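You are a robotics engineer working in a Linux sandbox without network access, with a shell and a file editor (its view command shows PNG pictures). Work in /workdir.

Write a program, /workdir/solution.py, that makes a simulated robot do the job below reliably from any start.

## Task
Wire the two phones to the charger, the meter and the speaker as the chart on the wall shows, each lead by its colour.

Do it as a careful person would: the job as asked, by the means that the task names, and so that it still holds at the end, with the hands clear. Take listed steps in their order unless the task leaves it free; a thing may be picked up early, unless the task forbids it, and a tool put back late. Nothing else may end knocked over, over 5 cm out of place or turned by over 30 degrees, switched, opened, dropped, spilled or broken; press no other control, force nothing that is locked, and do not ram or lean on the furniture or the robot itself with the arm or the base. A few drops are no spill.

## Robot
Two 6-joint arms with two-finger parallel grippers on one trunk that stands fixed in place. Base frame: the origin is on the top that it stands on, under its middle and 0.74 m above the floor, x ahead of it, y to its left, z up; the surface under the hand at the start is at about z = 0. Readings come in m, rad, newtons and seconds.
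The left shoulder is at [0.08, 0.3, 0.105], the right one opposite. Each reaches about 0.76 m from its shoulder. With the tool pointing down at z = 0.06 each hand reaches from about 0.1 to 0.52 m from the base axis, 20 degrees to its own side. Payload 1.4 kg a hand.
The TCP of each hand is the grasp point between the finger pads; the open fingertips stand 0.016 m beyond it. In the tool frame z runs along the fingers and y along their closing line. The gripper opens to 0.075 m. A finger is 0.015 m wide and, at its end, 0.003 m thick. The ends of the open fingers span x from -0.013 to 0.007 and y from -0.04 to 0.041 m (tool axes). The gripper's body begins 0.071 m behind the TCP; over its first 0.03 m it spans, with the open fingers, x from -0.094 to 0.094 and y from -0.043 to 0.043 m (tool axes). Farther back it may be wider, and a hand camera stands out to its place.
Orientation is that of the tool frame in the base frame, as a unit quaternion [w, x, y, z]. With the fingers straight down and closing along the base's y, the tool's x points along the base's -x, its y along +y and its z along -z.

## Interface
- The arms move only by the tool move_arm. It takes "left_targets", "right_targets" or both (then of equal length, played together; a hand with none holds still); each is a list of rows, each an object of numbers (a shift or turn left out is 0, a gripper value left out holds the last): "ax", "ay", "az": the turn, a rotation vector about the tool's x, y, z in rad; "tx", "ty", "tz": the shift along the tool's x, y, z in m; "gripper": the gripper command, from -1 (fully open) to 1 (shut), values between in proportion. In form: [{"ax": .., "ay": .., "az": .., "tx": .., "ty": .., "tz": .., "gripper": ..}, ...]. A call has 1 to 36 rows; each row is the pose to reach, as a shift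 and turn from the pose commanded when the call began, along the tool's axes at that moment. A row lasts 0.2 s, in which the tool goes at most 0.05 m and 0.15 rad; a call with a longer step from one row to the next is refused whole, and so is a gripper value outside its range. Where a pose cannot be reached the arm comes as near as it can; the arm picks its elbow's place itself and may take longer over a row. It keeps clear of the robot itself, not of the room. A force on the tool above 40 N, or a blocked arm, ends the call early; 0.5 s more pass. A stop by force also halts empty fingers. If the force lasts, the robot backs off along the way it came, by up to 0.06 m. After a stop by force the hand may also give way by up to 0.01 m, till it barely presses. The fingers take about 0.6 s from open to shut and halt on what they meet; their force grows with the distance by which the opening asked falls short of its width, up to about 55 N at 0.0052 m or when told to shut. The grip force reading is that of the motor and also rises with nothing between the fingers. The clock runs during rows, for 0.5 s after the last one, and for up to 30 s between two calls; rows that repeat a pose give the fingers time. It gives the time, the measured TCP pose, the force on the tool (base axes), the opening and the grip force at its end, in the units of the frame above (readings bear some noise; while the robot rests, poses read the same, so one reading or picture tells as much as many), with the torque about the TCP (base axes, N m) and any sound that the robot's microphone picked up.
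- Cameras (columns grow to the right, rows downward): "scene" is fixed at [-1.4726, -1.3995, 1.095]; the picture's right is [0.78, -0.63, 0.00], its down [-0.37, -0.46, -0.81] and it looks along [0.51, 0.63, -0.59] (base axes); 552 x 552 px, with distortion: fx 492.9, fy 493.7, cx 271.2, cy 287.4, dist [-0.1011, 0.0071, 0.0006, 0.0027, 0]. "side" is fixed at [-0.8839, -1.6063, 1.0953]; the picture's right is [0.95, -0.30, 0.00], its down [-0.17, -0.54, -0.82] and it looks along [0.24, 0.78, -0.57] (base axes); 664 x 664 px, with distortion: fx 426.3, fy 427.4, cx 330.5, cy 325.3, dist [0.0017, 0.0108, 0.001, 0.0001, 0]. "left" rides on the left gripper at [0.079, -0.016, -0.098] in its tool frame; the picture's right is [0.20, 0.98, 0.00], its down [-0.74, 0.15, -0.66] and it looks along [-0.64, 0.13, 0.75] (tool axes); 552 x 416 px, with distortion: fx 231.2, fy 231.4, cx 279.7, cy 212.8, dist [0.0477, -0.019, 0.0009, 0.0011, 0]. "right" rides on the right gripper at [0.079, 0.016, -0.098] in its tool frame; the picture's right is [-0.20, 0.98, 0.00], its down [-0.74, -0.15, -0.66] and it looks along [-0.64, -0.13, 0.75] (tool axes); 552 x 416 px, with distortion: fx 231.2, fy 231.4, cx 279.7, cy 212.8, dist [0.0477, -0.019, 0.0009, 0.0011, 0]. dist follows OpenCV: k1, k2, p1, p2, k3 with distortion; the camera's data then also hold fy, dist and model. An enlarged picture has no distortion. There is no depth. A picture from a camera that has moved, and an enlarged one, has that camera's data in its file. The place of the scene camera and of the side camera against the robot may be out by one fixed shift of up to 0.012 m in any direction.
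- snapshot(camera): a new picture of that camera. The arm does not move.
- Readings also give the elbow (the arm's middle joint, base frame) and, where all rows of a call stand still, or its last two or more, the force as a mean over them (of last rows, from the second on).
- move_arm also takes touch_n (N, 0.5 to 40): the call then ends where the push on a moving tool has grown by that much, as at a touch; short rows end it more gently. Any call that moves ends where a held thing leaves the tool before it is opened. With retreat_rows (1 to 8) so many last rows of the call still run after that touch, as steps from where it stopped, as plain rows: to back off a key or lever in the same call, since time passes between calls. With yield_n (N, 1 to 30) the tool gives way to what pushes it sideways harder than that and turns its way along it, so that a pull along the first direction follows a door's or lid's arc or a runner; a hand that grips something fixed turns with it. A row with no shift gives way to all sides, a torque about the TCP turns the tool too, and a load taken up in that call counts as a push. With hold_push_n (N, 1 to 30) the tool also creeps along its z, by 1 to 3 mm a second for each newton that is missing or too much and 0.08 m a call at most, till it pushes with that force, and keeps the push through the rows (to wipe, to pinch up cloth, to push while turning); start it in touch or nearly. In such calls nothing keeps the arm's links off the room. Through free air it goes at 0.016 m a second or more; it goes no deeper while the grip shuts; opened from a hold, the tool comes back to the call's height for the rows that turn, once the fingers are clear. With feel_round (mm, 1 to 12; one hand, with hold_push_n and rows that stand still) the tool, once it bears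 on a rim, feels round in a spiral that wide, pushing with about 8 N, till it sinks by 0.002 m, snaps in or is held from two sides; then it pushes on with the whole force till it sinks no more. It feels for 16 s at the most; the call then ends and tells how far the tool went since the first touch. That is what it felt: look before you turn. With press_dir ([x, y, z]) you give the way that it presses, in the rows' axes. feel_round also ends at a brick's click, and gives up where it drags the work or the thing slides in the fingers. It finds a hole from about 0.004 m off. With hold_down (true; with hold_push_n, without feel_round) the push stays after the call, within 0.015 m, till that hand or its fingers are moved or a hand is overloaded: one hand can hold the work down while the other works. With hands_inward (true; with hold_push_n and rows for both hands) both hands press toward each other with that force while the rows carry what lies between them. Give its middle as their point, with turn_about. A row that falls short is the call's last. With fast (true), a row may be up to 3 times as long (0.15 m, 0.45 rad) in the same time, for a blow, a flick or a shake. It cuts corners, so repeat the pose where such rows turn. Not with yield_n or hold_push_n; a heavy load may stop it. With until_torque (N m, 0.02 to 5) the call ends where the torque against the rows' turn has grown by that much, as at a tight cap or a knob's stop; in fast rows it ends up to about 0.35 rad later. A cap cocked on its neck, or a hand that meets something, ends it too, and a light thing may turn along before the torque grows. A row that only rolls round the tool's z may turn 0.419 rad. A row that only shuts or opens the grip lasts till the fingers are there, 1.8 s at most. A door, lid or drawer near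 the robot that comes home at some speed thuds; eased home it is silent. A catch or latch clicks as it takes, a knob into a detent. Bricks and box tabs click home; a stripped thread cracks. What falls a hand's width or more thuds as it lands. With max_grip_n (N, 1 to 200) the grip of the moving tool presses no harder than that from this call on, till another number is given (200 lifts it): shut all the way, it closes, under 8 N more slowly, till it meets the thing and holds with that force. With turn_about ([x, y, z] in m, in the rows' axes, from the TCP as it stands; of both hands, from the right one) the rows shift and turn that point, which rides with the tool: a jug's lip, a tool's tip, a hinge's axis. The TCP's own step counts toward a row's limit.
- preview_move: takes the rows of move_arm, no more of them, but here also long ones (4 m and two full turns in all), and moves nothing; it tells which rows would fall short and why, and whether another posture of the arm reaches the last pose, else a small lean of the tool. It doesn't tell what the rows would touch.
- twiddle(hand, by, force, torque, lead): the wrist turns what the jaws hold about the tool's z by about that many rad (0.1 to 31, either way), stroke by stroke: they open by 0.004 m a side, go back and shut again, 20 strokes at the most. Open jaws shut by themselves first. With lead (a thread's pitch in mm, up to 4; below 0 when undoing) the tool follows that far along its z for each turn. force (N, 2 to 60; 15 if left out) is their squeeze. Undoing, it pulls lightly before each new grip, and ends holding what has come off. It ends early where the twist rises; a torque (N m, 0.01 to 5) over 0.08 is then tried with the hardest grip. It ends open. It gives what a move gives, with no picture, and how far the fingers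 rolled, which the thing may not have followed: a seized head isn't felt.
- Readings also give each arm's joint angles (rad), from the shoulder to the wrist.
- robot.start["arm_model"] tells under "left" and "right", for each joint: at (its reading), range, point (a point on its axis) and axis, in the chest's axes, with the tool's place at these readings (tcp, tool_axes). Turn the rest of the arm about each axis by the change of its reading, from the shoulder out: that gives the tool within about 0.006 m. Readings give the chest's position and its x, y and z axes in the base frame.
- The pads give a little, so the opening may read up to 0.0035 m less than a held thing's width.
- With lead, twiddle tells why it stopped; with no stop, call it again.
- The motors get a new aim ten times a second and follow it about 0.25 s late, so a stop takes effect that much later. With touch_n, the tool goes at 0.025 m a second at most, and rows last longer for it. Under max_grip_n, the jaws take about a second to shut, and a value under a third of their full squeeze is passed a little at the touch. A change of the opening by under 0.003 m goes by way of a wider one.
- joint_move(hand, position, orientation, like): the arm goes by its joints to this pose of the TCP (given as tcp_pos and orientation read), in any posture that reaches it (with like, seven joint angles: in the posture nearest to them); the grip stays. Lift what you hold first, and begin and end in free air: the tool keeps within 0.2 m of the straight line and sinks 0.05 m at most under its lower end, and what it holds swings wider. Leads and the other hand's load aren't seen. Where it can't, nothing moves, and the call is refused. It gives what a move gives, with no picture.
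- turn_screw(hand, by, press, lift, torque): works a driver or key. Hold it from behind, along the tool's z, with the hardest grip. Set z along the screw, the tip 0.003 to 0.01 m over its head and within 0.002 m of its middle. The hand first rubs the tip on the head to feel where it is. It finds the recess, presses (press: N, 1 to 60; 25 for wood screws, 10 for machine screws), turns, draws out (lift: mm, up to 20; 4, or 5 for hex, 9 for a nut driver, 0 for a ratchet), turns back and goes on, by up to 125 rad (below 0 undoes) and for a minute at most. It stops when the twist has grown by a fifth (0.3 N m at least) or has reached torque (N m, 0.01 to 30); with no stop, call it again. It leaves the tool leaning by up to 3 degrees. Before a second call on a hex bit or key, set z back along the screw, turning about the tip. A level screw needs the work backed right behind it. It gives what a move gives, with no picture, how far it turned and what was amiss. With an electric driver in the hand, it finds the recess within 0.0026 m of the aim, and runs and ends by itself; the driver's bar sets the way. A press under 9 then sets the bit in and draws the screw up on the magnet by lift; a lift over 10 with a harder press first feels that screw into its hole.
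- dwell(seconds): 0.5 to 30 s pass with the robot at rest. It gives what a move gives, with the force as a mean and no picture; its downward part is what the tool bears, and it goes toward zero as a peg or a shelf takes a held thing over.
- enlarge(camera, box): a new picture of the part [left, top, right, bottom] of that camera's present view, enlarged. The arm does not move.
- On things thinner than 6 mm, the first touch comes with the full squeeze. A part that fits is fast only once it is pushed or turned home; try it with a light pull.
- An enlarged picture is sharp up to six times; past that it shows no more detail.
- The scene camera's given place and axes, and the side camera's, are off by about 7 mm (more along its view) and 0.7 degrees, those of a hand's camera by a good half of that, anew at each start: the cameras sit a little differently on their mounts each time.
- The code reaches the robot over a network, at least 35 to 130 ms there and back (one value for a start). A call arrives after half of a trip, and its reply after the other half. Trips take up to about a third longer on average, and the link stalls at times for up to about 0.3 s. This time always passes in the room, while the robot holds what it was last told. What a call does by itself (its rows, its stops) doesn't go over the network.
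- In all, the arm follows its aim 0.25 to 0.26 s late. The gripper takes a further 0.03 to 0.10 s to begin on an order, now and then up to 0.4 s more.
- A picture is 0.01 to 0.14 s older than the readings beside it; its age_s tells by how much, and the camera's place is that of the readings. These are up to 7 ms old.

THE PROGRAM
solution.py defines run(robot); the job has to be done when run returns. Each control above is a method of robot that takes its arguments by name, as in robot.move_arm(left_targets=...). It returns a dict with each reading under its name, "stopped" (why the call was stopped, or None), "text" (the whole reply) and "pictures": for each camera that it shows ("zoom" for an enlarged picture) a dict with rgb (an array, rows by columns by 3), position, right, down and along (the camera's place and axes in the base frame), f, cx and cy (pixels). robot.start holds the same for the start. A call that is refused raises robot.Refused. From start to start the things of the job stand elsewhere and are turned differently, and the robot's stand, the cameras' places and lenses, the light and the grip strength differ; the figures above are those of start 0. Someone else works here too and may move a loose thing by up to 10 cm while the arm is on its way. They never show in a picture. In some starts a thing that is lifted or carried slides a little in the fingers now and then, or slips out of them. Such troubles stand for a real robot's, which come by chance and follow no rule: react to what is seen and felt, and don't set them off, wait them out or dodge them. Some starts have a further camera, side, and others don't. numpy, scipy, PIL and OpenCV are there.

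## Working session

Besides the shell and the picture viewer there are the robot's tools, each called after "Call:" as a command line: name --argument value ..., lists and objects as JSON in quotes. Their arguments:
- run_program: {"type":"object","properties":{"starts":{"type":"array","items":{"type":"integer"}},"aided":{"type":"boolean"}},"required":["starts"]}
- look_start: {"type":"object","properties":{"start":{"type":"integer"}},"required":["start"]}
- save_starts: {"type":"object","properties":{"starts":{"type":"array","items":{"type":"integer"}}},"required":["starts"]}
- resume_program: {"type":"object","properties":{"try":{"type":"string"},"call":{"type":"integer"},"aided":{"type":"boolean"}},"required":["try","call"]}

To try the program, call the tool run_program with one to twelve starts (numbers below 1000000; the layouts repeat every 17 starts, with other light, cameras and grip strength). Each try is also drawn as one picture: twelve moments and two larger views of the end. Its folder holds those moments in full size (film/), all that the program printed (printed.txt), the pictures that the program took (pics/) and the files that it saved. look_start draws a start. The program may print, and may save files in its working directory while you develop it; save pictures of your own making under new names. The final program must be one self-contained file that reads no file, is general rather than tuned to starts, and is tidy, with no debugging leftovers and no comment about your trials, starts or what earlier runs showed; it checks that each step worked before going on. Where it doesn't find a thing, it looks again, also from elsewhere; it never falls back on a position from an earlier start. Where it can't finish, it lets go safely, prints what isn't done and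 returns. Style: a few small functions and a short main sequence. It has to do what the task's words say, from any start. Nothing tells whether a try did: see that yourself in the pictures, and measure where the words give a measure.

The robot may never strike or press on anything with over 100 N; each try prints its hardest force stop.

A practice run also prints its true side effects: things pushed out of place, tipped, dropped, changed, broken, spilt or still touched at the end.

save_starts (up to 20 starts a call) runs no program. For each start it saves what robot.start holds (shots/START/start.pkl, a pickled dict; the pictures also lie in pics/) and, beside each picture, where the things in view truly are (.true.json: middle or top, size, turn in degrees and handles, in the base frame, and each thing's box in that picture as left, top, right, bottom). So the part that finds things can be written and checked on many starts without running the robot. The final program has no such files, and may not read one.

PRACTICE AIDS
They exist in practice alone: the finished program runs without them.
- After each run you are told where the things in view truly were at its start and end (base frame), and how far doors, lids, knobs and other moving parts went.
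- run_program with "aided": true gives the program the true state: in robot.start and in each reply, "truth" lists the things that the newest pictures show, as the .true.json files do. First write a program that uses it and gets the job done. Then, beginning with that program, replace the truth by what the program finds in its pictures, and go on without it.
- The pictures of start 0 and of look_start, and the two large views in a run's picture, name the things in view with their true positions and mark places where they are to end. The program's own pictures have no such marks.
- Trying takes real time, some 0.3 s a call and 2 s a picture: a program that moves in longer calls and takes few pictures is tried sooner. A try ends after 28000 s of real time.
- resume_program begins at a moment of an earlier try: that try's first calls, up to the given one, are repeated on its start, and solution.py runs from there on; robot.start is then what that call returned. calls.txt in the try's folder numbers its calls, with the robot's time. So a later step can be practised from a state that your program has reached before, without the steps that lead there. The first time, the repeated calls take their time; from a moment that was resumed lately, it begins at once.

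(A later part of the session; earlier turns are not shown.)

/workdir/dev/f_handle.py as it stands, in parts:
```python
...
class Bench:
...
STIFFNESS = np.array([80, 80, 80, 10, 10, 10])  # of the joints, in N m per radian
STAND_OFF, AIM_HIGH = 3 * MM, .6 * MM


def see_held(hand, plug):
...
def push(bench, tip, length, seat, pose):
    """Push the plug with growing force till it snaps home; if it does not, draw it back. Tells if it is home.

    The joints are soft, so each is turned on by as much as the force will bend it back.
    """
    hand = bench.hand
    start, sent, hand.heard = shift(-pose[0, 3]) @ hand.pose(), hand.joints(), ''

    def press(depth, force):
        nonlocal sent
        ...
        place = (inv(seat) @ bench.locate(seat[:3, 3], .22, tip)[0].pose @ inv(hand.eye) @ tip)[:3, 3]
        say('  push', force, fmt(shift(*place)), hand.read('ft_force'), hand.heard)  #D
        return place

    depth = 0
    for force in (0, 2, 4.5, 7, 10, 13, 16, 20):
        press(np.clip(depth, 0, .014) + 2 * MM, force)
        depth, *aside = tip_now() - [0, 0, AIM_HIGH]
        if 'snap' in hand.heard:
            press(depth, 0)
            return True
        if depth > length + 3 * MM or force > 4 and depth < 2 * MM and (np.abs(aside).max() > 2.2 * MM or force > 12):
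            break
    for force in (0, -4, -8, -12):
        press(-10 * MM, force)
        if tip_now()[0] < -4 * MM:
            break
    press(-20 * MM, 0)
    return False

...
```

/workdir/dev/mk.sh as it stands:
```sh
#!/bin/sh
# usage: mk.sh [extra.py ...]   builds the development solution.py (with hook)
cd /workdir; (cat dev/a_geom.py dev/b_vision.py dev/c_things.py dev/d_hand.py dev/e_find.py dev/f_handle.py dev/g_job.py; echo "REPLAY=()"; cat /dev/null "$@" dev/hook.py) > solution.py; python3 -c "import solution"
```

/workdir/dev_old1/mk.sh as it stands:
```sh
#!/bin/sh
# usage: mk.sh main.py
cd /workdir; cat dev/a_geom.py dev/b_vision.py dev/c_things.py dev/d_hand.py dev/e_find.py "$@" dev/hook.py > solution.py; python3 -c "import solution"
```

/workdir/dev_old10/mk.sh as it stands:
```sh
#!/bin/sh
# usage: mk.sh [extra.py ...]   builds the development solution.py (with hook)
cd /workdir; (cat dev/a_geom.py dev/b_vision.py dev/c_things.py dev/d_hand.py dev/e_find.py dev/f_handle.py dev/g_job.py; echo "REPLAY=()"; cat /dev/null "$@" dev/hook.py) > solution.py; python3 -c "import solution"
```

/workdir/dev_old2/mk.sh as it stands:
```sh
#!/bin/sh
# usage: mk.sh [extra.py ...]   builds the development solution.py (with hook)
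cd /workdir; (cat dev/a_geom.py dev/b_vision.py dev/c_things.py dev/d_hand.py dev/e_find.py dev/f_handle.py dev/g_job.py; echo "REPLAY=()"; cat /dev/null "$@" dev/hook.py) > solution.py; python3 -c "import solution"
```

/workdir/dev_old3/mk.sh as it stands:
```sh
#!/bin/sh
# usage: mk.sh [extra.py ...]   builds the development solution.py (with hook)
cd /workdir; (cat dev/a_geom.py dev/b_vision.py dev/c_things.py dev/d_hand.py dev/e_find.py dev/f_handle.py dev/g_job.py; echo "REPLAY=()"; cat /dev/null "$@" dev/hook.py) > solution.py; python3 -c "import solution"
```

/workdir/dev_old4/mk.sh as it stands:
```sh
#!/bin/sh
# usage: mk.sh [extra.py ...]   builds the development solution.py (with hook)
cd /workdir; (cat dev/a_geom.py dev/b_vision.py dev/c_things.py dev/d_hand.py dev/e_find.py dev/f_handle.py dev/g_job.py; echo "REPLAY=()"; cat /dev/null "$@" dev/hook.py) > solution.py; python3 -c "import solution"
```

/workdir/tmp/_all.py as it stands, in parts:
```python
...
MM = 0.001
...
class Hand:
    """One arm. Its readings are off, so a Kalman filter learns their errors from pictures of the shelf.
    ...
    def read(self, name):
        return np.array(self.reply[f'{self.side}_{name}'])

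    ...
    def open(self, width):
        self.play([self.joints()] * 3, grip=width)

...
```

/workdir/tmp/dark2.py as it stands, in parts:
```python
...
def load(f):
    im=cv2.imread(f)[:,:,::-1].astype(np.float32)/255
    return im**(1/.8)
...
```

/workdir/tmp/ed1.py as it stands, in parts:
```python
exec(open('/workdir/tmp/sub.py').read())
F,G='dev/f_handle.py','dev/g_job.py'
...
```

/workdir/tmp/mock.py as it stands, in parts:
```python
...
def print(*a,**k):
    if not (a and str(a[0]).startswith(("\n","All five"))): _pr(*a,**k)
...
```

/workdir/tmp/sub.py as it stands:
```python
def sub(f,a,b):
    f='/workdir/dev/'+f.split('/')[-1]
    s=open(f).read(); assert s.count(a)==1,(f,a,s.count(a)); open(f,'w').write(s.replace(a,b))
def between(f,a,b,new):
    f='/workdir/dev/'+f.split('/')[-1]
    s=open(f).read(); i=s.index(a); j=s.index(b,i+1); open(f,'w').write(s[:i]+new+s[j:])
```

View /workdir/tmp/a.png

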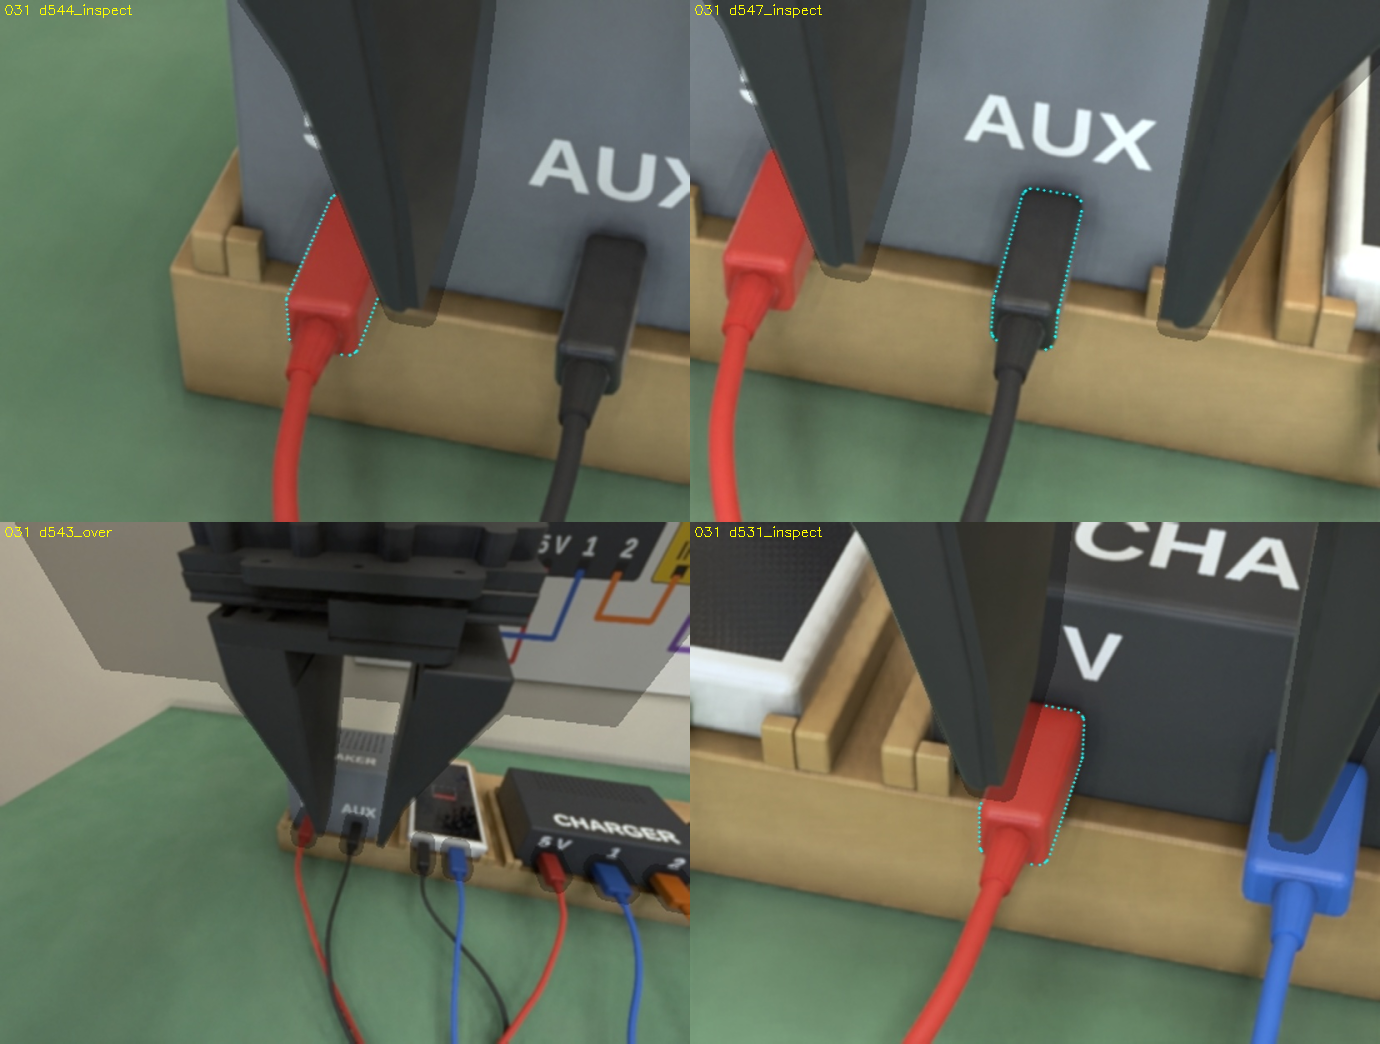

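```bash
cd /workdir && cat > tmp/snaps.py <<'EOF'
import re,glob,sys,collections
D=collections.defaultdict(list)
for r in sorted(sum([glob.glob('runs/%s*'%a) for a in sys.argv[1:]],[])):
    t=open(r+'/printed.txt').read()
    for m in re.finditer(r'push (\S+) \[(\S+) .*snap\n(?:.*\n){0,3}?.*SEATED (.*)',t):
        i=re.findall(r'inspect '+m[3]+r' \[(\S+) \S+ (\S+)',t)
        D[m[3]].append('%s:%sN/%s/%.1f'%(r.split('start')[1],m[1],m[2],float(i[-1][0])+.62*float(i[-1][1]) if i else 99))
for k,v in D.items(): print(k,' '.join(v))
EOF
python3 tmp/snaps.py 028 029 030 031; ls runs/031_start67 | grep -v jpg; ls runs/031_start67/film | tail -8; grep -n -i -B3 -A10 "pop" runs/011_start0/printed.txt | cut -c1-200 | head -80
```

```text
speaker 5 V 35:10N/9.2/-0.7 37:10N/8.8/-0.4 48:13N/10.0/0.6 93:10N/8.7/-0.9 19:10N/10.2/0.7 22:13N/9.9/0.1 28:10N/10.5/-0.5 52:13N/10.1/0.1 30:10N/10.5/0.7 38:10N/10.5/0.9 43:10N/10.9/0.5 49:10N/9.9/0.5 109:13N/10.1/0.7 114:13N/10.9/0.6 23:13N/10.7/-0.2 51:10N/10.5/0.3 61:10N/9.5/-0.1 67:10N/10.3/-1.1
charger 5 V 35:10N/9.6/0.5 37:10N/9.3/-1.6 48:10N/9.9/1.0 93:10N/10.1/0.5 19:10N/10.4/0.0 22:10N/9.2/0.1 28:10N/10.4/0.5 52:10N/10.3/0.7 30:10N/9.9/0.9 38:10N/10.5/0.5 43:13N/10.2/0.9 49:10N/9.8/0.2 109:13N/10.6/0.7 114:13N/10.5/0.5 23:10N/9.7/0.6 51:13N/10.4/0.4 61:10N/10.1/0.3 67:10N/9.9/0.8
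charger 1 35:10N/9.3/0.2 37:10N/8.9/-1.2 48:10N/8.9/0.3 93:10N/9.3/0.7 19:10N/9.3/-0.2 22:10N/9.4/0.3 28:13N/9.0/0.5 52:10N/8.1/-0.4 30:10N/9.2/0.4 38:10N/9.3/0.4 43:10N/9.0/0.3 49:13N/8.9/0.3 109:13N/9.0/1.0 114:10N/9.2/0.3 23:10N/9.1/0.0 51:10N/9.0/0.3 61:10N/9.2/0.4 67:10N/8.5/-0.3
white phone USB 35:10N/7.1/0.4 37:13N/7.2/0.0 48:13N/4.6/0.4 93:13N/7.9/-1.2 19:10N/8.0/0.5 22:13N/6.9/-0.4 28:10N/6.5/0.4 52:10N/5.7/-1.0 30:10N/7.7/0.1 38:13N/7.7/-0.2 43:10N/7.8/0.2 49:10N/8.3/0.7 109:13N/7.9/0.2 114:10N/7.7/-0.6 23:10N/7.2/0.1 51:10N/7.9/0.1 61:13N/7.9/0.0 67:10N/6.8/-0.1
meter OUT 35:10N/9.6/1.2 37:10N/9.1/0.4 48:10N/9.2/0.2 93:10N/10.1/0.7 19:10N/9.1/1.2 22:10N/9.6/0.3 28:10N/9.0/-0.2 52:10N/9.3/0.3 30:10N/9.8/0.8 38:10N/8.8/0.8 43:10N/9.5/0.8 49:10N/9.3/0.6 109:10N/9.2/0.2 114:10N/11.5/-0.3 23:10N/9.1/0.7 51:10N/9.7/1.0 61:10N/10.0/0.6 67:10N/9.6/-0.2
pink phone USB 35:10N/6.8/1.2 37:10N/7.3/0.7 48:10N/6.9/0.7 93:10N/7.0/0.7 19:10N/7.4/0.7 22:10N/7.4/0.6 28:13N/7.9/0.5 52:10N/6.7/0.7 30:13N/7.5/0.7 38:10N/6.6/1.1 43:10N/6.8/0.9 49:13N/7.3/0.2 109:13N/7.0/0.9 114:10N/6.7/0.8 23:10N/6.9/0.5 51:10N/7.4/0.5 61:10N/7.0/0.1 67:10N/7.4/0.4
charger 2 35:10N/8.4/0.5 37:10N/6.9/-0.7 48:10N/8.8/1.1 93:10N/8.6/0.5 19:13N/6.8/0.0 22:10N/9.0/0.3 28:10N/8.8/0.6 52:10N/8.8/0.5 30:10N/8.6/0.8 38:10N/9.6/0.3 43:10N/7.4/-0.6 49:10N/7.8/0.4 109:10N/9.1/0.5 114:10N/8.7/0.3 23:13N/8.5/0.1 51:10N/9.5/0.5 61:13N/7.0/0.1 67:10N/6.1/0.3
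meter IN 35:10N/6.2/0.4 37:10N/6.8/0.3 48:10N/6.7/0.4 93:10N/6.6/0.5 19:13N/6.5/0.5 22:10N/7.5/0.3 28:10N/6.2/0.1 52:10N/7.2/0.2 30:10N/7.0/0.3 38:10N/7.4/0.3 43:13N/6.9/0.6 49:10N/6.8/0.1 109:10N/6.9/-0.1 114:10N/6.3/0.4 23:10N/6.0/0.2 51:10N/7.6/0.4 61:10N/6.8/0.2 67:10N/7.2/-0.0
speaker AUX 37:10N/13.8/1.1 48:10N/11.3/-0.2 93:13N/13.4/-0.1 19:10N/12.8/0.4 22:10N/12.3/-0.6 28:10N/14.2/0.1 52:10N/12.1/-0.9 30:10N/12.7/0.3 38:10N/13.0/0.6 43:10N/12.5/0.0 49:10N/11.6/0.1 109:10N/12.0/0.1 114:10N/13.0/0.4 23:13N/13.8/-0.2 51:10N/13.3/-0.0 61:10N/12.5/-1.0 67:13N/13.1/0.2
white phone jack 37:13N/14.2/-0.3 48:10N/9.0/0.4 93:10N/13.3/-0.3 19:10N/13.4/0.6 22:10N/12.9/-0.3 28:10N/14.1/0.0 52:13N/14.6/-0.0 30:13N/14.0/0.1 38:10N/12.0/-1.4 43:10N/13.4/-0.0 49:10N/13.6/0.5 109:10N/12.7/-0.9 114:13N/12.3/-0.7 23:10N/13.6/-0.3 51:10N/13.3/0.1 61:10N/13.5/0.3 67:10N/11.9/-1.2
calls.txt
film
film.png
log.pkl
pics
printed.txt
solution.py
04_140s.png
05_176s.png
06_251s.png
07_311s.png
08_430s.png
09_598s.png
10_668s.png
11_742s.png
50-[114]   pull [-1.4  0.2  2. ] 8.2
51-[115]   pull [ 3.7 -1.  -1.1] 5.8
52-[116]   pull [ 6.6  0.3 -5.1] 3.7
53:  ![117] heard: pop
54-[118] held [0.3 0.8 -0.9 | 0.1 -0.5 -0.0] 0.92
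55-[128] case 0 1.2 hold aim: -2.3 1.3 1.6 > -3.1 -1.0 1.1 > -3.3 0.5 1.7 > -3.8 0.1 1.2
56-  ![129] heard: snap
57-[129]   end t=152 [-19.3 70.5 53.0 | 1.7 6.3 -2.5] F [-11.8   1.8   7.8] w 11.8 None
58-[131] held [0.4 0.7 -0.9 | 0.1 -0.6 -0.1] 0.9
59-[131]   tip [7.9 -0.4 -0.5 | 1.7 5.9 -2.7]
60-[132]   pull [-5.6  0.3  5.5] 8.6
61-[133]   pull [-1.6 -0.1  1.8] 8.1
62-[134]   pull [ 3.3  0.  -1.7] 5.7
63-[135]   pull [10.3 -2.6 -5.2] 2.6
64:  ![136] heard: pop
65-[137] held [0.3 0.8 -0.9 | 0.2 -0.6 -0.0] 0.92
66-[143] case 0 -1.2 hold aim: -2.1 -0.9 0.2 > -4.2 -0.3 -1.6
67-  ![144] heard: snap
68-[144]   end t=170 [-19.9 69.7 52.9 | 1.4 6.0 -2.7] F [-12.1   1.8   7.2] w 11.8 None
69-[146] held [0.3 0.7 -0.8 | 0.1 -0.8 -0.1] 0.92
70-[146]   tip [8.0 -0.6 -0.6 | 1.4 5.6 -3.3]
71-[147]   pull [-5.6  0.5  5.8] 8.3
72-[148]   pull [-0.6 -0.6  2.8] 8.0
73-[149]   pull [ 2.6 -1.   0.7] 5.6
74-[150]   pull [ 8.2 -1.6 -4.2] 3.5
75:  ![151] heard: pop
76-[152] held [0.2 0.7 -0.8 | 0.2 -0.9 -0.0] 0.92
77-[158] case 2.5 1.5 feel aim: -2.4 3.2 1.1 > -3.2 2.1 1.4
78-  ![159] the left tool went since the first touch: [0.0021, -0.0022, 0.0029]
79-[159]   end t=202 [-23.4 69.6 50.5 | 2.4 12.3 -3.8] F [-9.6 -0.3  4.8] w 11.8 None
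80-[161] held [0.6 0.8 -0.8 | 0.1 -1.2 -0.0] 0.97
81-[161]   tip [2.3 -0.7 -7.3 | 2.6 11.6 -4.2]
82-[162]   pull [-7.1  0.2  4.1] 2.4
83-[163]   pull [-3.1 -0.1  1.3] 2.2
84-[164]   pull [-1.   0.2 -0.9] 2.0
85-[165]   pull [0.4 1.1 0.9] -2.1
--
100-[202]   tip [17.9 0.1 -2.0 | 1.4 3.9 -1.4]
101-[203]   pull [-3.2 -0.1  4.6] 18.3
102-[204]   pull [ 2.7  0.2 -1.2] 16.4
103:  ![205] heard: pop
104-[205]   pull [ 1.5 -0.1 -0.8] 0.5
105-[206]   pull [-0.1  0.4 -0.7] -15.4
106-[208] held [-1.4 2.0 -2.1 | 0.2 9.1 -0.1] 0.58
107-[220] case 0 0 hold aim: -4.2 1.3 0.5 > -3.0 -0.1 0.8 > -2.1 -0.4 0.6 > -3.0 0.1 -0.8 > -2.4 -0.0 0.3
108-[221]   end t=268 [-23.1 154.7 54.4 | 1.5 -5.8 -1.3] F [-11.5   1.3   8. ] w 9.0 None
109-[223]   tip [12.6 1.0 -2.6 | 1.6 3.6 -1.8]
110-[224]   pull [-3.9  0.1  4.3] 13.4
111-[225]   pull [ 4.6 -0.6 -0.4] 11.5
112-[226]   pull [-0.2 -0.3 -0.2] -5.2
113-[228] held [-0.9 2.2 0.1 | 0.1 6.9 -0.0] 0.52
```

```bash
cd /workdir && cat tmp/pp.py; cat tmp/harv2.py; ls runs/031_start67/d3[1-9]*over* runs/031_start67/d4*over*
```

```text
import sys,pickle,cv2,numpy as np
run=sys.argv[1]; cols=int(sys.argv[2]); cell=int(sys.argv[3])
start,log=pickle.load(open('/workdir/runs/'+run+'/log.pkl','rb'))
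ims=[]
for n in map(int,sys.argv[4:]):
    while not log[n-1][2].get('pictures'): n+=1
    im=cv2.imdecode(list(log[n-1][2]['pictures'].values())[0]['rgb'],1)[::-1,::-1,::-1]
    im=cv2.resize(im,(cell,int(cell*.755)),interpolation=cv2.INTER_AREA); cv2.putText(im,str(n),(4,16),0,.5,(0,255,255)); ims.append(im)
h=ims[0].shape[0]; r=np.zeros((h*-(-len(ims)//cols),cell*cols,3),np.uint8)
for k,i in enumerate(ims): r[k//cols*h:k//cols*h+h,k%cols*cell:k%cols*cell+cell]=i
cv2.imwrite('/workdir/tmp/m.jpg',r)
# replays a run offline with its own solution.py and stores the pictures given to show() (overs, examine, plug, shut ...)
import sys,os,pickle,io,contextlib,time
run=os.path.abspath(sys.argv[1]); d='/tmp/hv_'+os.path.basename(run); os.makedirs(d,exist_ok=True); os.chdir(d)
G={'__name__':'x'}; exec(compile(open(run+'/solution.py').read(),'s','exec'),G)
np=G['np']; G['REPLAY']=(run,10**9); out=[]
Pic=G['Picture']; init=Pic.__init__
def init2(s,shot,pose,gains): init(s,shot,pose,gains); s.n=len(G['REC'].log); s.gains=gains
Pic.__init__=init2
def show(name,p,*items):
    L=sys._getframe(1).f_locals
    out.append(dict(name=name,n=p.n,pose=p.pose.copy(),gains=p.gains,free=np.packbits(p.free>.5),poses=[i[1] for i in items],
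        args={k:(tuple(L[k]) if k=='plug' else L[k]) for k in ('colour','kinds','sizes','near','plug') if k in L}))
G['show']=show; t=time.time()
try:
    with contextlib.redirect_stdout(io.StringIO()): G['run'](None)
except SystemExit: pass
pickle.dump(out,open(run+'/shown.pkl','wb')); print(os.path.basename(run),len(out),len(G['REC'].log),round(time.time()-t))
runs/031_start67/d318_over.jpg
runs/031_start67/d349_over.jpg
runs/031_start67/d351_over.jpg
runs/031_start67/d354_over.jpg
runs/031_start67/d356_over.jpg
runs/031_start67/d375_over.jpg
runs/031_start67/d410_over.jpg
runs/031_start67/d439_over.jpg
runs/031_start67/d441_over.jpg
runs/031_start67/d444_over.jpg
runs/031_start67/d447_over.jpg
runs/031_start67/d466_over.jpg
runs/031_start67/d498_over.jpg
```

```bash
cd /workdir && python3 tmp/pp.py 031_start67 3 460 309 311 313 318 349 351 375 410 439
```

```text
(no output)
```

View /workdir/tmp/m.jpg

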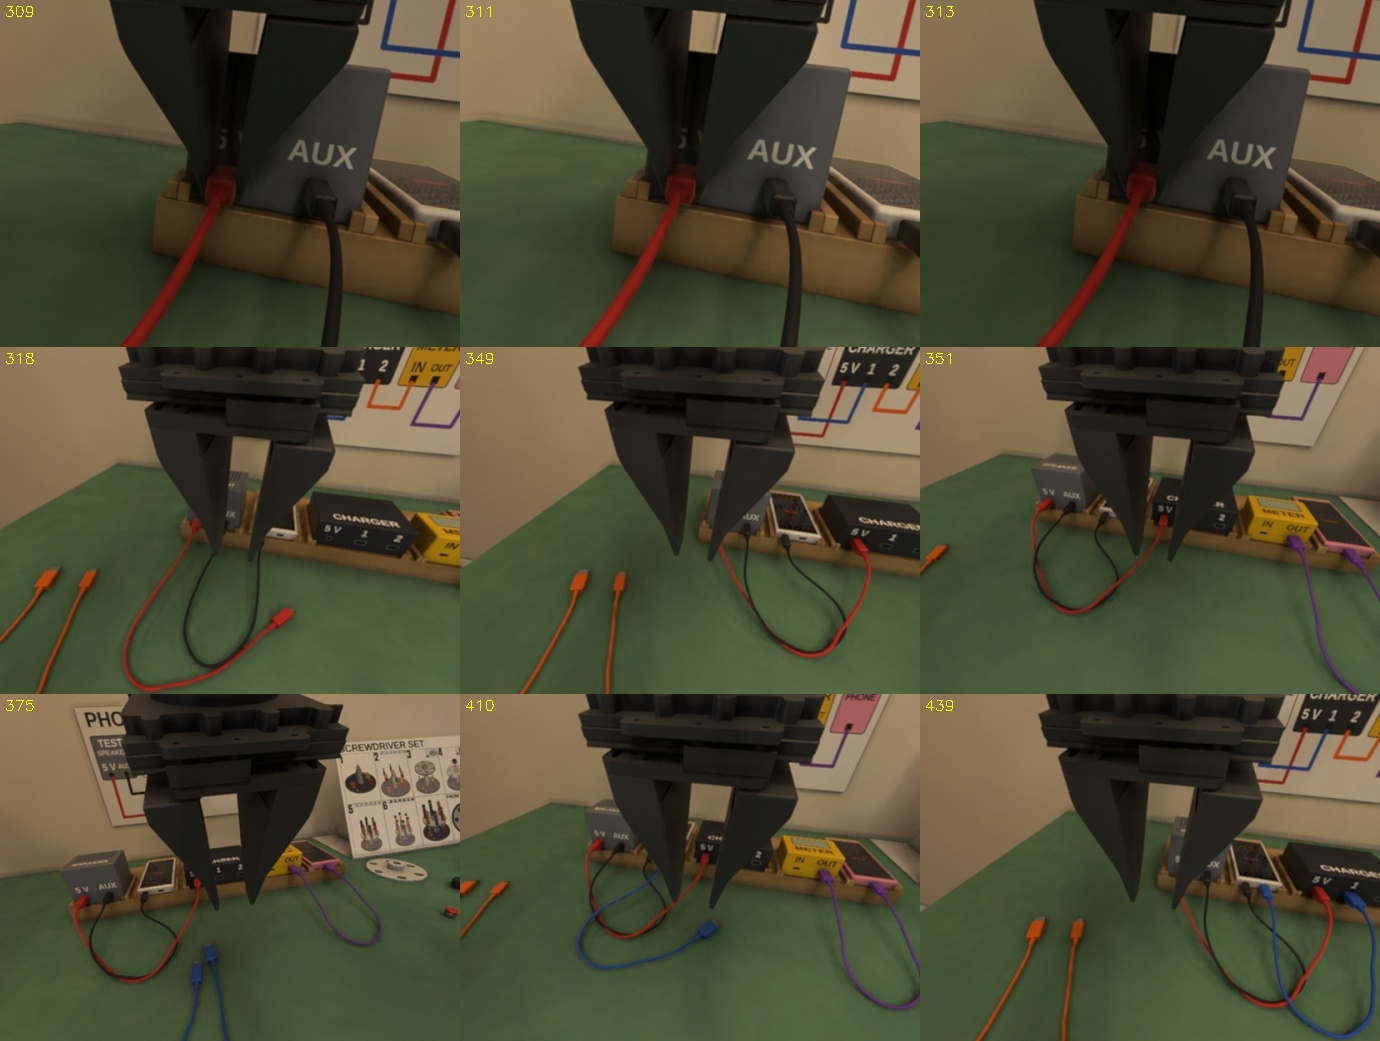

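```bash
cd /workdir && sed -n 308,316p runs/031_start67/calls.txt | cut -c1-120; head -c 600 shots/0/pics/000_left.true.json; cat > dev/x12.py <<'EOF'
REPLAY=('/workdir/runs/031_start67',311)
def tell(hand,what):
    if REC.replay or len(REC.log)<311: return
    r=REC.robot.snapshot(camera=hand.side)
    t=r.get('truth')
    if not hasattr(tell,'x'): tell.x=1; print(str(t)[:600])
    try:
        items=t if isinstance(t,list) else sum(t.values(),[])
        print('TRUTH',what,len(REC.log),[(i['name'],i.get('middle'),i.get('turn')) for i in items if i['name'] in('red plug','black plug','test speaker')])
    except Exception as e: print('TRUTH',what,str(t)[:3000])
_play=Hand.play
def play(self,*a,**k):
    _play(self,*a,**k)
    n=len(REC.log)
    if n<318 or 341<n<348: tell(self,'play')
    if n>349: tell(self,'end'); raise RuntimeError('done')
Hand.play=play
EOF
sh dev/mk.sh dev/x12.py
```

```text
308 424.9 s move_arm
309 424.9 s enlarge
310 426.5 s move_arm
311 426.6 s enlarge
312 428.2 s move_arm
313 428.3 s enlarge
314 429.9 s move_arm
315 431.0 s move_arm
316 432.2 s move_arm
{"time_s": 0.0, "things": [{"name": "black lead", "centre": [0.278, 0.228, 0.002], "corners": [[0.211, 0.227, 0.002], [0.352, 0.184, 0.005], [0.364, 0.237, 0.005], [0.22, 0.26, 0.002]], "top_z": 0.005, "box": [130, -6, 239, 76]}, {"name": "black plug", "centre": [0.386, 0.232, 0.005], "size": [0.01, 0.01, 0.049], "yaw": -102.0, "tilt": 90, "foot_top_z": [0.0, 0.01], "box": [196, 73, 216, 134]}, {"name": "black plug", "centre": [0.374, 0.179, 0.005], "size": [0.01, 0.01, 0.049], "yaw": -102.0, "tilt": 90, "foot_top_z": [0.0, 0.01], "box": [122, 35, 143, 107]}, {"name": "orange lead", "centre": 
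```

Call:
resume_program --try "031_start67" --call 311 --aided true

```text
start 67: the program ran to its end; ended at 500 s after 47 calls; force stops 0; side effects: none; picture: runs/032_start67/film.png
truly, at the start (base frame, m): black lead middle [0.305, 0.296, 0.002]; black plug middle [0.407, 0.261, 0.005], turned -124.0 degrees; black plug middle [0.377, 0.216, 0.005], turned -124.0 degrees; orange lead middle [0.267, 0.128, 0.002]; orange plug middle [0.373, 0.131, 0.005], turned -103.0 degrees; orange plug middle [0.36, 0.079, 0.004], turned -103.0 degrees; red lead middle [0.255, -0.077, 0.003]; red plug middle [0.319, 0.008, 0.006], turned -52.0 degrees; red plug middle [0.352, -0.035, 0.006], turned -51.0 degrees; purple lead middle [0.317, -0.104, 0.003]; purple plug middle [0.412, -0.06, 0.005], turned -81.0 degrees; purple plug middle [0.421, -0.113, 0.004], turned -81.0 degrees; blue lead middle [0.275, -0.286, 0.002]; blue plug middle [0.366, -0.243, 0.004], turned -72.0 degrees; blue plug middle [0.384, -0.294, 0.005], turned -72.0 degrees; test speaker middle [0.499, 0.225, 0.066], turned -90.0 degrees
truly, at the end (base frame, m): black lead middle [0.361, 0.154, 0.025]; black plug middle [0.454, 0.205, 0.046], turned -90.0 degrees; black plug middle [0.453, 0.147, 0.038], turned -90.0 degrees; orange lead middle [0.244, 0.363, 0.002]; orange plug middle [0.336, 0.415, 0.005], turned -72.0 degrees; orange plug middle [0.347, 0.364, 0.004], turned -73.0 degrees; red lead middle [0.362, 0.146, 0.024]; red plug middle [0.452, 0.245, 0.046], turned -90.0 degrees; red plug middle [0.452, 0.052, 0.046], turned -90.0 degrees; purple lead middle [0.352, -0.173, 0.022]; purple plug middle [0.451, -0.135, 0.046], turned -90.0 degrees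; purple plug middle [0.45, -0.213, 0.038], turned -90.0 degrees; blue lead middle [0.275, -0.286, 0.002]; blue plug middle [0.366, -0.243, 0.004], turned -72.0 degrees; blue plug middle [0.384, -0.294, 0.005], turned -72.0 degrees; bench charger middle [0.509, 0.01, 0.052], turned -90.0 degrees
89 199 [-1.0 0.0 -0.1 | -0.0 -0.2 0.2]
[336]  aim [-0.0 0.0 -0.5 | 0.0 0.1 -0.2]
[338]   shelf 0 0.88 200 [-0.9 -0.4 -0.3 | -0.0 -0.1 0.2]
[338]   push 0 [0.4 0.0 0.5 | 0.0 0.0 0.0] [-2.2  1.   0.3] 
[340]   shelf 0 0.88 204 [-0.4 -0.9 -0.5 | 0.1 -0.1 0.3]
[340]   push 2 [1.9 0.0 0.5 | 0.0 0.0 0.0] [-2.1 -0.2  0.5] 
[342]   shelf 0 0.88 207 [0.2 -1.7 -0.8 | 0.2 -0.0 0.2]
[342]   push 4.5 [3.5 0.0 0.6 | 0.0 0.0 0.0] [-5.2  0.4  0. ] 
TRUTH play 343 [('black plug', None, None), ('black plug', None, None), ('red plug', None, None), ('red plug', None, None)]
[344]   shelf 0 0.91 209 [1.3 -2.4 -1.2 | 0.2 0.2 0.4]
[344]   push 7 [4.7 0.0 0.6 | 0.0 0.0 0.0] [-6.9  0.   0.9] 
TRUTH play 345 [('black plug', None, None), ('black plug', None, None), ('red plug', None, None), ('red plug', None, None)]
[346]   shelf 0 0.92 207 [2.1 -2.6 -1.3 | 0.4 0.4 0.4]
[346]   push 10 [7.8 0.1 0.7 | 0.0 0.0 0.0] [-8.2  0.4 -1.7] 
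  ![347] heard: snap
TRUTH play 347 [('black plug', None, None), ('black plug', None, None), ('red plug', None, None), ('red plug', None, None)]
[348]   shelf 0 0.9 212 [3.3 -3.7 -1.2 | 0.6 0.4 0.7]
[348]   push 13 [9.7 -0.1 0.5 | 0.0 0.0 0.0] [-11.6  -0.9   0.7] snap
[349] SEATED charger 5 V
TRUTH end 350 [('black plug', None, None), ('black plug', None, None), ('red plug', None, None), ('red plug', None, None)]
Traceback (most recent call last):
  File "solution.py", line 1480, in run
    try: _main(REC)
         ~~~~~^^^^^
  File "solution.py", line 1400, in run
    connect(bench, leads)
    ~~~~~~~^^^^^^^^^^^^^^
  File "solution.py", line 1375, in connect
    handle(bench, leads, lead, aside=False)
    ~~~~~~^^^^^^^^^^^^^^^^^^^^^^^^^^^^^^^^^
  File "solution.py", line 1356, in handle
    make_move(bench, lead, move := min(moves, key=lambda move: move.cost))
    ~~~~~~~~~^^^^^^^^^^^^^^^^^^^^^^^^^^^^^^^^^^^^^^^^^^^^^^^^^^^^^^^^^^^^^
  File "solution.py", line 1337, in make_move
    return plug_in(bench, plug, move.socket)
  File "solution.py", line 1167, in plug_in
    return let_go(hand)
  File "solution.py", line 998, in let_go
    hand.open(min(hand.read('width') + 9 * MM, FULL_WIDTH))
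    ~~~~~~~~~^^^^^^^^^^^^^^^^^^^^^^^^^^^^^^^^^^^^^^^^^^^^^^
  File "solution.py", line 547, in open
    self.play([self.joints()] * 3, grip=width)
    ~~~~~~~~~^^^^^^^^^^^^^^^^^^^^^^^^^^^^^^^^^
  File "solution.py", line 1427, in play
    if n>349: tell(self,'end'); raise RuntimeError('done')
                                ^^^^^^^^^^^^^^^^^^^^^^^^^^
RuntimeError: done
```

```bash
cd /workdir; grep -n -E "push|heard" runs/032_start67/printed.txt | tail -18 | head -12; cat > dev/x12.py <<'EOF'
def run(robot):
    log=pickle.load(open('/workdir/runs/031_start67/log.pkl','rb'))[1]
    last=None
    for n in range(312,349):
        name,k,_=log[n-1]
        if name=='enlarge': continue
        r=getattr(robot.robot,name)(**k)
        t=robot.robot.snapshot(camera='left')['truth']
        print(n,r.get('heard'),r['left_ft_force'],[(i.get('centre'),i.get('yaw'),i.get('tilt')) for i in t if i['name'] in('red plug','test speaker')])
EOF
sh dev/mk.sh dev/x12.py
```

```text
228:[243]   push 4.5 [6.8 0.2 1.2 | 0.0 0.0 0.0] [-3.4 -0.7 -0.3] 
230:[245]   push 7 [8.2 0.2 0.9 | 0.0 0.0 0.0] [-6.7 -0.2  0.4] 
231:  ![246] heard: snap
233:[247]   push 10 [11.9 0.2 1.3 | 0.0 0.0 0.0] [-7.7 -0.7 -1.3] snap
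287:[305]   push 0 [1.8 -0.0 0.4 | 0.0 0.0 0.0] [-0.6 -0.1 -0.4] 
289:[307]   push 2 [3.7 -0.0 0.2 | 0.0 0.0 0.0] [-1.3  0.1 -1.3] 
291:[309]   push 4.5 [5.6 -0.1 0.1 | 0.0 0.0 0.0] [-4.8 -0.3 -0.5] 
293:[311]   push 7 [6.8 0.0 0.2 | 0.0 0.0 0.0] [-5.9  1.  -0.7] 
297:[313]   push 10 [8.8 -0.0 0.3 | 0.0 0.0 0.0] [-8.7  0.  -2. ] 
298:  ![314] heard: snap
301:[315]   push 13 [11.6 0.0 0.3 | 0.0 0.0 0.0] [-12.8   0.6  -1.1] snap
320:[338]   push 0 [0.4 0.0 0.5 | 0.0 0.0 0.0] [-2.2  1.   0.3] 
```

Call:
resume_program --try "031_start67" --call 311 --aided true

```text
start 67: the program ran to its end; ended at 468 s after 46 calls; force stops 0; side effects: none; picture: runs/033_start67/film.png
truly, at the start (base frame, m): black lead middle [0.305, 0.296, 0.002]; black plug middle [0.407, 0.261, 0.005], turned -124.0 degrees; black plug middle [0.377, 0.216, 0.005], turned -124.0 degrees; orange lead middle [0.267, 0.128, 0.002]; orange plug middle [0.373, 0.131, 0.005], turned -103.0 degrees; orange plug middle [0.36, 0.079, 0.004], turned -103.0 degrees; red lead middle [0.255, -0.077, 0.003]; red plug middle [0.319, 0.008, 0.006], turned -52.0 degrees; red plug middle [0.352, -0.035, 0.006], turned -51.0 degrees; purple lead middle [0.317, -0.104, 0.003]; purple plug middle [0.412, -0.06, 0.005], turned -81.0 degrees; purple plug middle [0.421, -0.113, 0.004], turned -81.0 degrees; blue lead middle [0.275, -0.286, 0.002]; blue plug middle [0.366, -0.243, 0.004], turned -72.0 degrees; blue plug middle [0.384, -0.294, 0.005], turned -72.0 degrees; test speaker middle [0.499, 0.225, 0.066], turned -90.0 degrees
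truly, at the end (base frame, m): black lead middle [0.36, 0.155, 0.025]; black plug middle [0.454, 0.205, 0.046], turned -90.0 degrees; black plug middle [0.453, 0.147, 0.038], turned -90.0 degrees; orange lead middle [0.244, 0.363, 0.002]; orange plug middle [0.336, 0.415, 0.005], turned -72.0 degrees; orange plug middle [0.347, 0.364, 0.004], turned -73.0 degrees; red lead middle [0.36, 0.147, 0.024]; red plug middle [0.451, 0.245, 0.046], turned -89.0 degrees; red plug middle [0.449, 0.052, 0.047], turned -90.0 degrees; purple lead middle [0.352, -0.173, 0.022]; purple plug middle [0.451, -0.135, 0.046], turned -90.0 degrees; purple plug middle [0.45, -0.213, 0.038], turned -90.0 degrees; blue lead middle [0.275, -0.286, 0.002]; blue plug middle [0.366, -0.243, 0.004], turned -72.0 degrees; blue plug middle [0.384, -0.294, 0.005], turned -72.0 degrees; orange swivel cap middle [0.26, -0.426, 0.007], turned -90.0 degrees
312 snap [-6.6, -0.2, -0.6] [([0.451, 0.245, 0.047], -89.0, 89), ([0.35, 0.11, 0.006], -132.0, 90), ([0.5, 0.225, 0.066], -90.0, 1)]
314 None [1.5, -0.1, 0.9] [([0.451, 0.245, 0.046], -90.0, 89), ([0.35, 0.11, 0.006], -132.0, 90), ([0.499, 0.225, 0.066], -90.0, 0)]
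315 None [0.1, 0.4, -0.9] [([0.451, 0.245, 0.046], -90.0, 90), ([0.35, 0.11, 0.006], -132.0, 90), ([0.499, 0.225, 0.066], -90.0, 0)]
316 None [-1.1, 0.2, -0.7] [([0.451, 0.245, 0.046], -90.0, 90), ([0.35, 0.11, 0.006], -132.0, 90), ([0.499, 0.225, 0.066], -90.0, 0)]
317 None [0.7, 0.4, -0.5] [([0.451, 0.245, 0.046], -90.0, 90), ([0.35, 0.11, 0.006], -132.0, 90)]
320 None [-0.6, 0.2, -0.6] [([0.451, 0.245, 0.046], -90.0, 90), ([0.35, 0.11, 0.006], -132.0, 90)]
322 None [0.3, -0.1, 0.5] [([0.451, 0.245, 0.046], -90.0, 90), ([0.35, 0.11, 0.006], -132.0, 90)]
323 None [0.0, 1.0, 0.5] [([0.451, 0.245, 0.046], -90.0, 90), ([0.35, 0.11, 0.006], -132.0, 90)]
324 None [0.5, -0.4, 0.6] [([0.451, 0.245, 0.046], -90.0, 90), ([0.35, 0.11, 0.006], -132.0, 90)]
326 None [-1.1, 0.7, -0.2] [([0.451, 0.245, 0.046], -90.0, 90), ([0.35, 0.11, 0.006], -132.0, 90)]
327 None [-0.3, 0.0, 0.9] [([0.451, 0.245, 0.046], -90.0, 90), ([0.392, 0.054, 0.021], -90.0, 91)]
329 None [-1.0, 0.3, -0.2] [([0.451, 0.245, 0.046], -90.0, 90), ([0.418, 0.052, 0.045], -90.0, 90)]
331 None [-1.2, 0.7, 0.0] [([0.451, 0.245, 0.046], -90.0, 90), ([0.439, 0.052, 0.048], -90.0, 90)]
333 None [-1.0, 0.3, -0.8] [([0.451, 0.245, 0.046], -90.0, 90), ([0.439, 0.052, 0.047], -89.0, 89)]
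335 None [-1.3, -0.2, 0.4] [([0.451, 0.245, 0.046], -90.0, 90), ([0.442, 0.052, 0.046], -90.0, 89)]
337 None [-2.9, 0.4, 2.6] [([0.451, 0.245, 0.046], -90.0, 90), ([0.443, 0.052, 0.046], -90.0, 89)]
339 None [-4.2, -0.6, 0.1] [([0.451, 0.245, 0.046], -90.0, 90), ([0.446, 0.052, 0.046], -90.0, 89)]
341 None [-7.4, 1.6, -0.3] [([0.451, 0.245, 0.046], -90.0, 90), ([0.447, 0.052, 0.046], -89.0, 89)]
343 None [-8.9, 1.0, -1.1] [([0.451, 0.245, 0.046], -89.0, 90), ([0.448, 0.052, 0.047], -89.0, 89)]
345 None [-2.2, 0.0, 1.7] [([0.451, 0.245, 0.046], -89.0, 90), ([0.449, 0.052, 0.047], -90.0, 89)]
346 None [-0.4, 0.7, 0.1] [([0.451, 0.245, 0.046], -89.0, 90), ([0.449, 0.052, 0.047], -90.0, 89)]
347 None [0.3, 0.8, -0.8] [([0.451, 0.245, 0.046], -89.0, 90), ([0.449, 0.052, 0.047], -90.0, 89)]
348 None [-0.9, 0.1, -0.5] [([0.451, 0.245, 0.046], -89.0, 90), ([0.449, 0.052, 0.047], -90.0, 89)]
```

```bash
cd /workdir && cat > tmp/ed.py <<'EOF'
exec(open('/workdir/tmp/sub.py').read())
sub('f_handle.py','''        if 'snap' in hand.heard:
            press(depth, 0)
''','''        if 'snap' in hand.heard:
            press(depth + 2 * MM, max(force, HOME_FORCE))
            press(depth, 0)
''')
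sub('f_handle.py','''STAND_OFF, AIM_HIGH = 3 * MM, .6 * MM
''','''STAND_OFF, AIM_HIGH = 3 * MM, .6 * MM
HOME_FORCE = 13  # takes a plug the last millimetre after its snap
''')
sub('f_handle.py','till it snaps home;','till it snaps in;')
EOF
python3 tmp/ed.py; cat > dev/x12.py <<'EOF'
_play=Hand.play
LEFT=[0]
def play(self,*a,**k):
    _play(self,*a,**k)
    if 'snap' in (self.reply.get('heard') or ''): LEFT[0]=5
    if LEFT[0]:
        LEFT[0]-=1
        y=self.reply[self.side+'_tcp_pos'][1]
        t=REC.robot.snapshot(camera=self.side)['truth']
        print('TRUTH',len(REC.log),self.reply[self.side+'_ft_force'],[(i['name'],i.get('centre'),i.get('yaw'),i.get('tilt')) for i in t if 'lead' not in i['name'] and i.get('centre') and i['centre'][2]>.03 and abs(i['centre'][1]-y)<(.02 if 'plug' in i['name'] else .06)])
Hand.play=play
EOF
sh dev/mk.sh dev/x12.py
```

```text
(no output)
```

Call:
run_program --starts '[67,49]' --aided true

```text
start 67: the program ran to its end; ended at 763 s after 608 calls; force stops 0; side effects: none; picture: runs/034_start67/film.png
truly, at the start (base frame, m): black lead middle [0.305, 0.296, 0.002]; black plug middle [0.407, 0.261, 0.005], turned -124.0 degrees; black plug middle [0.377, 0.216, 0.005], turned -124.0 degrees; orange lead middle [0.267, 0.128, 0.002]; orange plug middle [0.373, 0.131, 0.005], turned -103.0 degrees; orange plug middle [0.36, 0.079, 0.004], turned -103.0 degrees; red lead middle [0.255, -0.077, 0.003]; red plug middle [0.319, 0.008, 0.006], turned -52.0 degrees; red plug middle [0.352, -0.035, 0.006], turned -51.0 degrees; purple lead middle [0.317, -0.104, 0.003]; purple plug middle [0.412, -0.06, 0.005], turned -81.0 degrees; purple plug middle [0.421, -0.113, 0.004], turned -81.0 degrees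; blue lead middle [0.275, -0.286, 0.002]; blue plug middle [0.366, -0.243, 0.004], turned -72.0 degrees; blue plug middle [0.384, -0.294, 0.005], turned -72.0 degrees; test speaker middle [0.499, 0.225, 0.066], turned -90.0 degrees
truly, at the end (base frame, m): black lead middle [0.362, 0.154, 0.023]; black plug middle [0.454, 0.205, 0.046], turned -90.0 degrees; black plug middle [0.454, 0.147, 0.038], turned -90.0 degrees; orange lead middle [0.353, -0.063, 0.024]; orange plug middle [0.452, -0.032, 0.046], turned -90.0 degrees; orange plug middle [0.45, -0.096, 0.046], turned -90.0 degrees; red lead middle [0.362, 0.146, 0.023]; red plug middle [0.452, 0.245, 0.046], turned -89.0 degrees; red plug middle [0.452, 0.052, 0.046], turned -90.0 degrees; purple lead middle [0.352, -0.173, 0.022]; purple plug middle [0.451, -0.136, 0.046], turned -90.0 degrees; purple plug middle [0.45, -0.213, 0.038], turned -90.0 degrees; blue lead middle [0.354, 0.075, 0.022]; blue plug middle [0.45, 0.12, 0.038], turned -90.0 degrees; blue plug middle [0.452, 0.01, 0.046], turned -90.0 degrees; orange swivel cap middle [0.26, -0.426, 0.007], turned -90.0 degrees
                                                                                                                                                                                                                                                                                                                                                                                                                                                                                                                                                                                                                                                                                                                                                                                                                                                                                                                                                                                                                                                                                                                                                                                                                                                                              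                                                                                                                                                                                                                                                                                                                                                                                                                                                                                                                                                                                                                                                                                                                                                                                                                                                                                                                                                                                                                                                                                                                                                                                                                                                                                                                    .

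start 49: the program ran to its end; ended at 911 s after 748 calls; force stops 0; side effects: none; picture: runs/034_start49/film.png
truly, at the start (base frame, m): black lead middle [0.277, 0.17, 0.003]; black plug middle [0.368, 0.229, 0.005], turned -71.0 degrees; black plug middle [0.386, 0.179, 0.005], turned -71.0 degrees; orange lead middle [0.286, 0.105, 0.003]; orange plug middle [0.391, 0.092, 0.005], turned -110.0 degrees; orange plug middle [0.37, 0.043, 0.004], turned -111.0 degrees; red lead middle [0.258, -0.039, 0.002]; red plug middle [0.364, -0.03, 0.006], turned -100.0 degrees; red plug middle [0.354, -0.083, 0.006], turned -100.0 degrees; purple lead middle [0.286, -0.182, 0.004]; purple plug middle [0.376, -0.132, 0.005], turned -78.0 degrees; purple plug middle [0.392, -0.182, 0.004], turned -80.0 degrees; blue lead middle [0.3, -0.233, 0.002]; blue plug middle [0.401, -0.261, 0.004], turned -120.0 degrees; blue plug middle [0.374, -0.308, 0.005], turned -121.0 degrees; pink phone middle [0.531, -0.263, 0.038], turned -90.0 degrees
truly, at the end (base frame, m): black lead middle [0.352, 0.129, 0.021]; black plug middle [0.454, 0.155, 0.046], turned -90.0 degrees; black plug middle [0.454, 0.097, 0.038], turned -90.0 degrees; orange lead middle [0.353, -0.111, 0.025]; orange plug middle [0.452, -0.082, 0.046], turned -90.0 degrees; orange plug middle [0.45, -0.146, 0.046], turned -90.0 degrees; red lead middle [0.361, 0.099, 0.027]; red plug middle [0.452, 0.195, 0.046], turned -90.0 degrees; red plug middle [0.452, 0.002, 0.046], turned -90.0 degrees; purple lead middle [0.352, -0.225, 0.022]; purple plug middle [0.452, -0.186, 0.046], turned -90.0 degrees; purple plug middle [0.45, -0.264, 0.038], turned -90.0 degrees; blue lead middle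 [0.353, 0.016, 0.022]; blue plug middle [0.45, 0.07, 0.038], turned -90.0 degrees; blue plug middle [0.452, -0.04, 0.046], turned -90.0 degrees; blue swivel cap middle [0.26, -0.428, 0.007], turned -90.0 degrees
                                                                                                                                                                                                                                                                                                                                                                                                                                                                                                                                                                                                                                                                                                                                                                                                                                                                                                                                                                                                                                                                                                                                                                                                                                                                                                                                                                                                                                                                                                                                                                                                                                                                                                                                                                                                                                                                                                                                                                                                                                                                                                                                                                                                                                                                           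                                                                                                                                                                                                                                                                                                                       .
```

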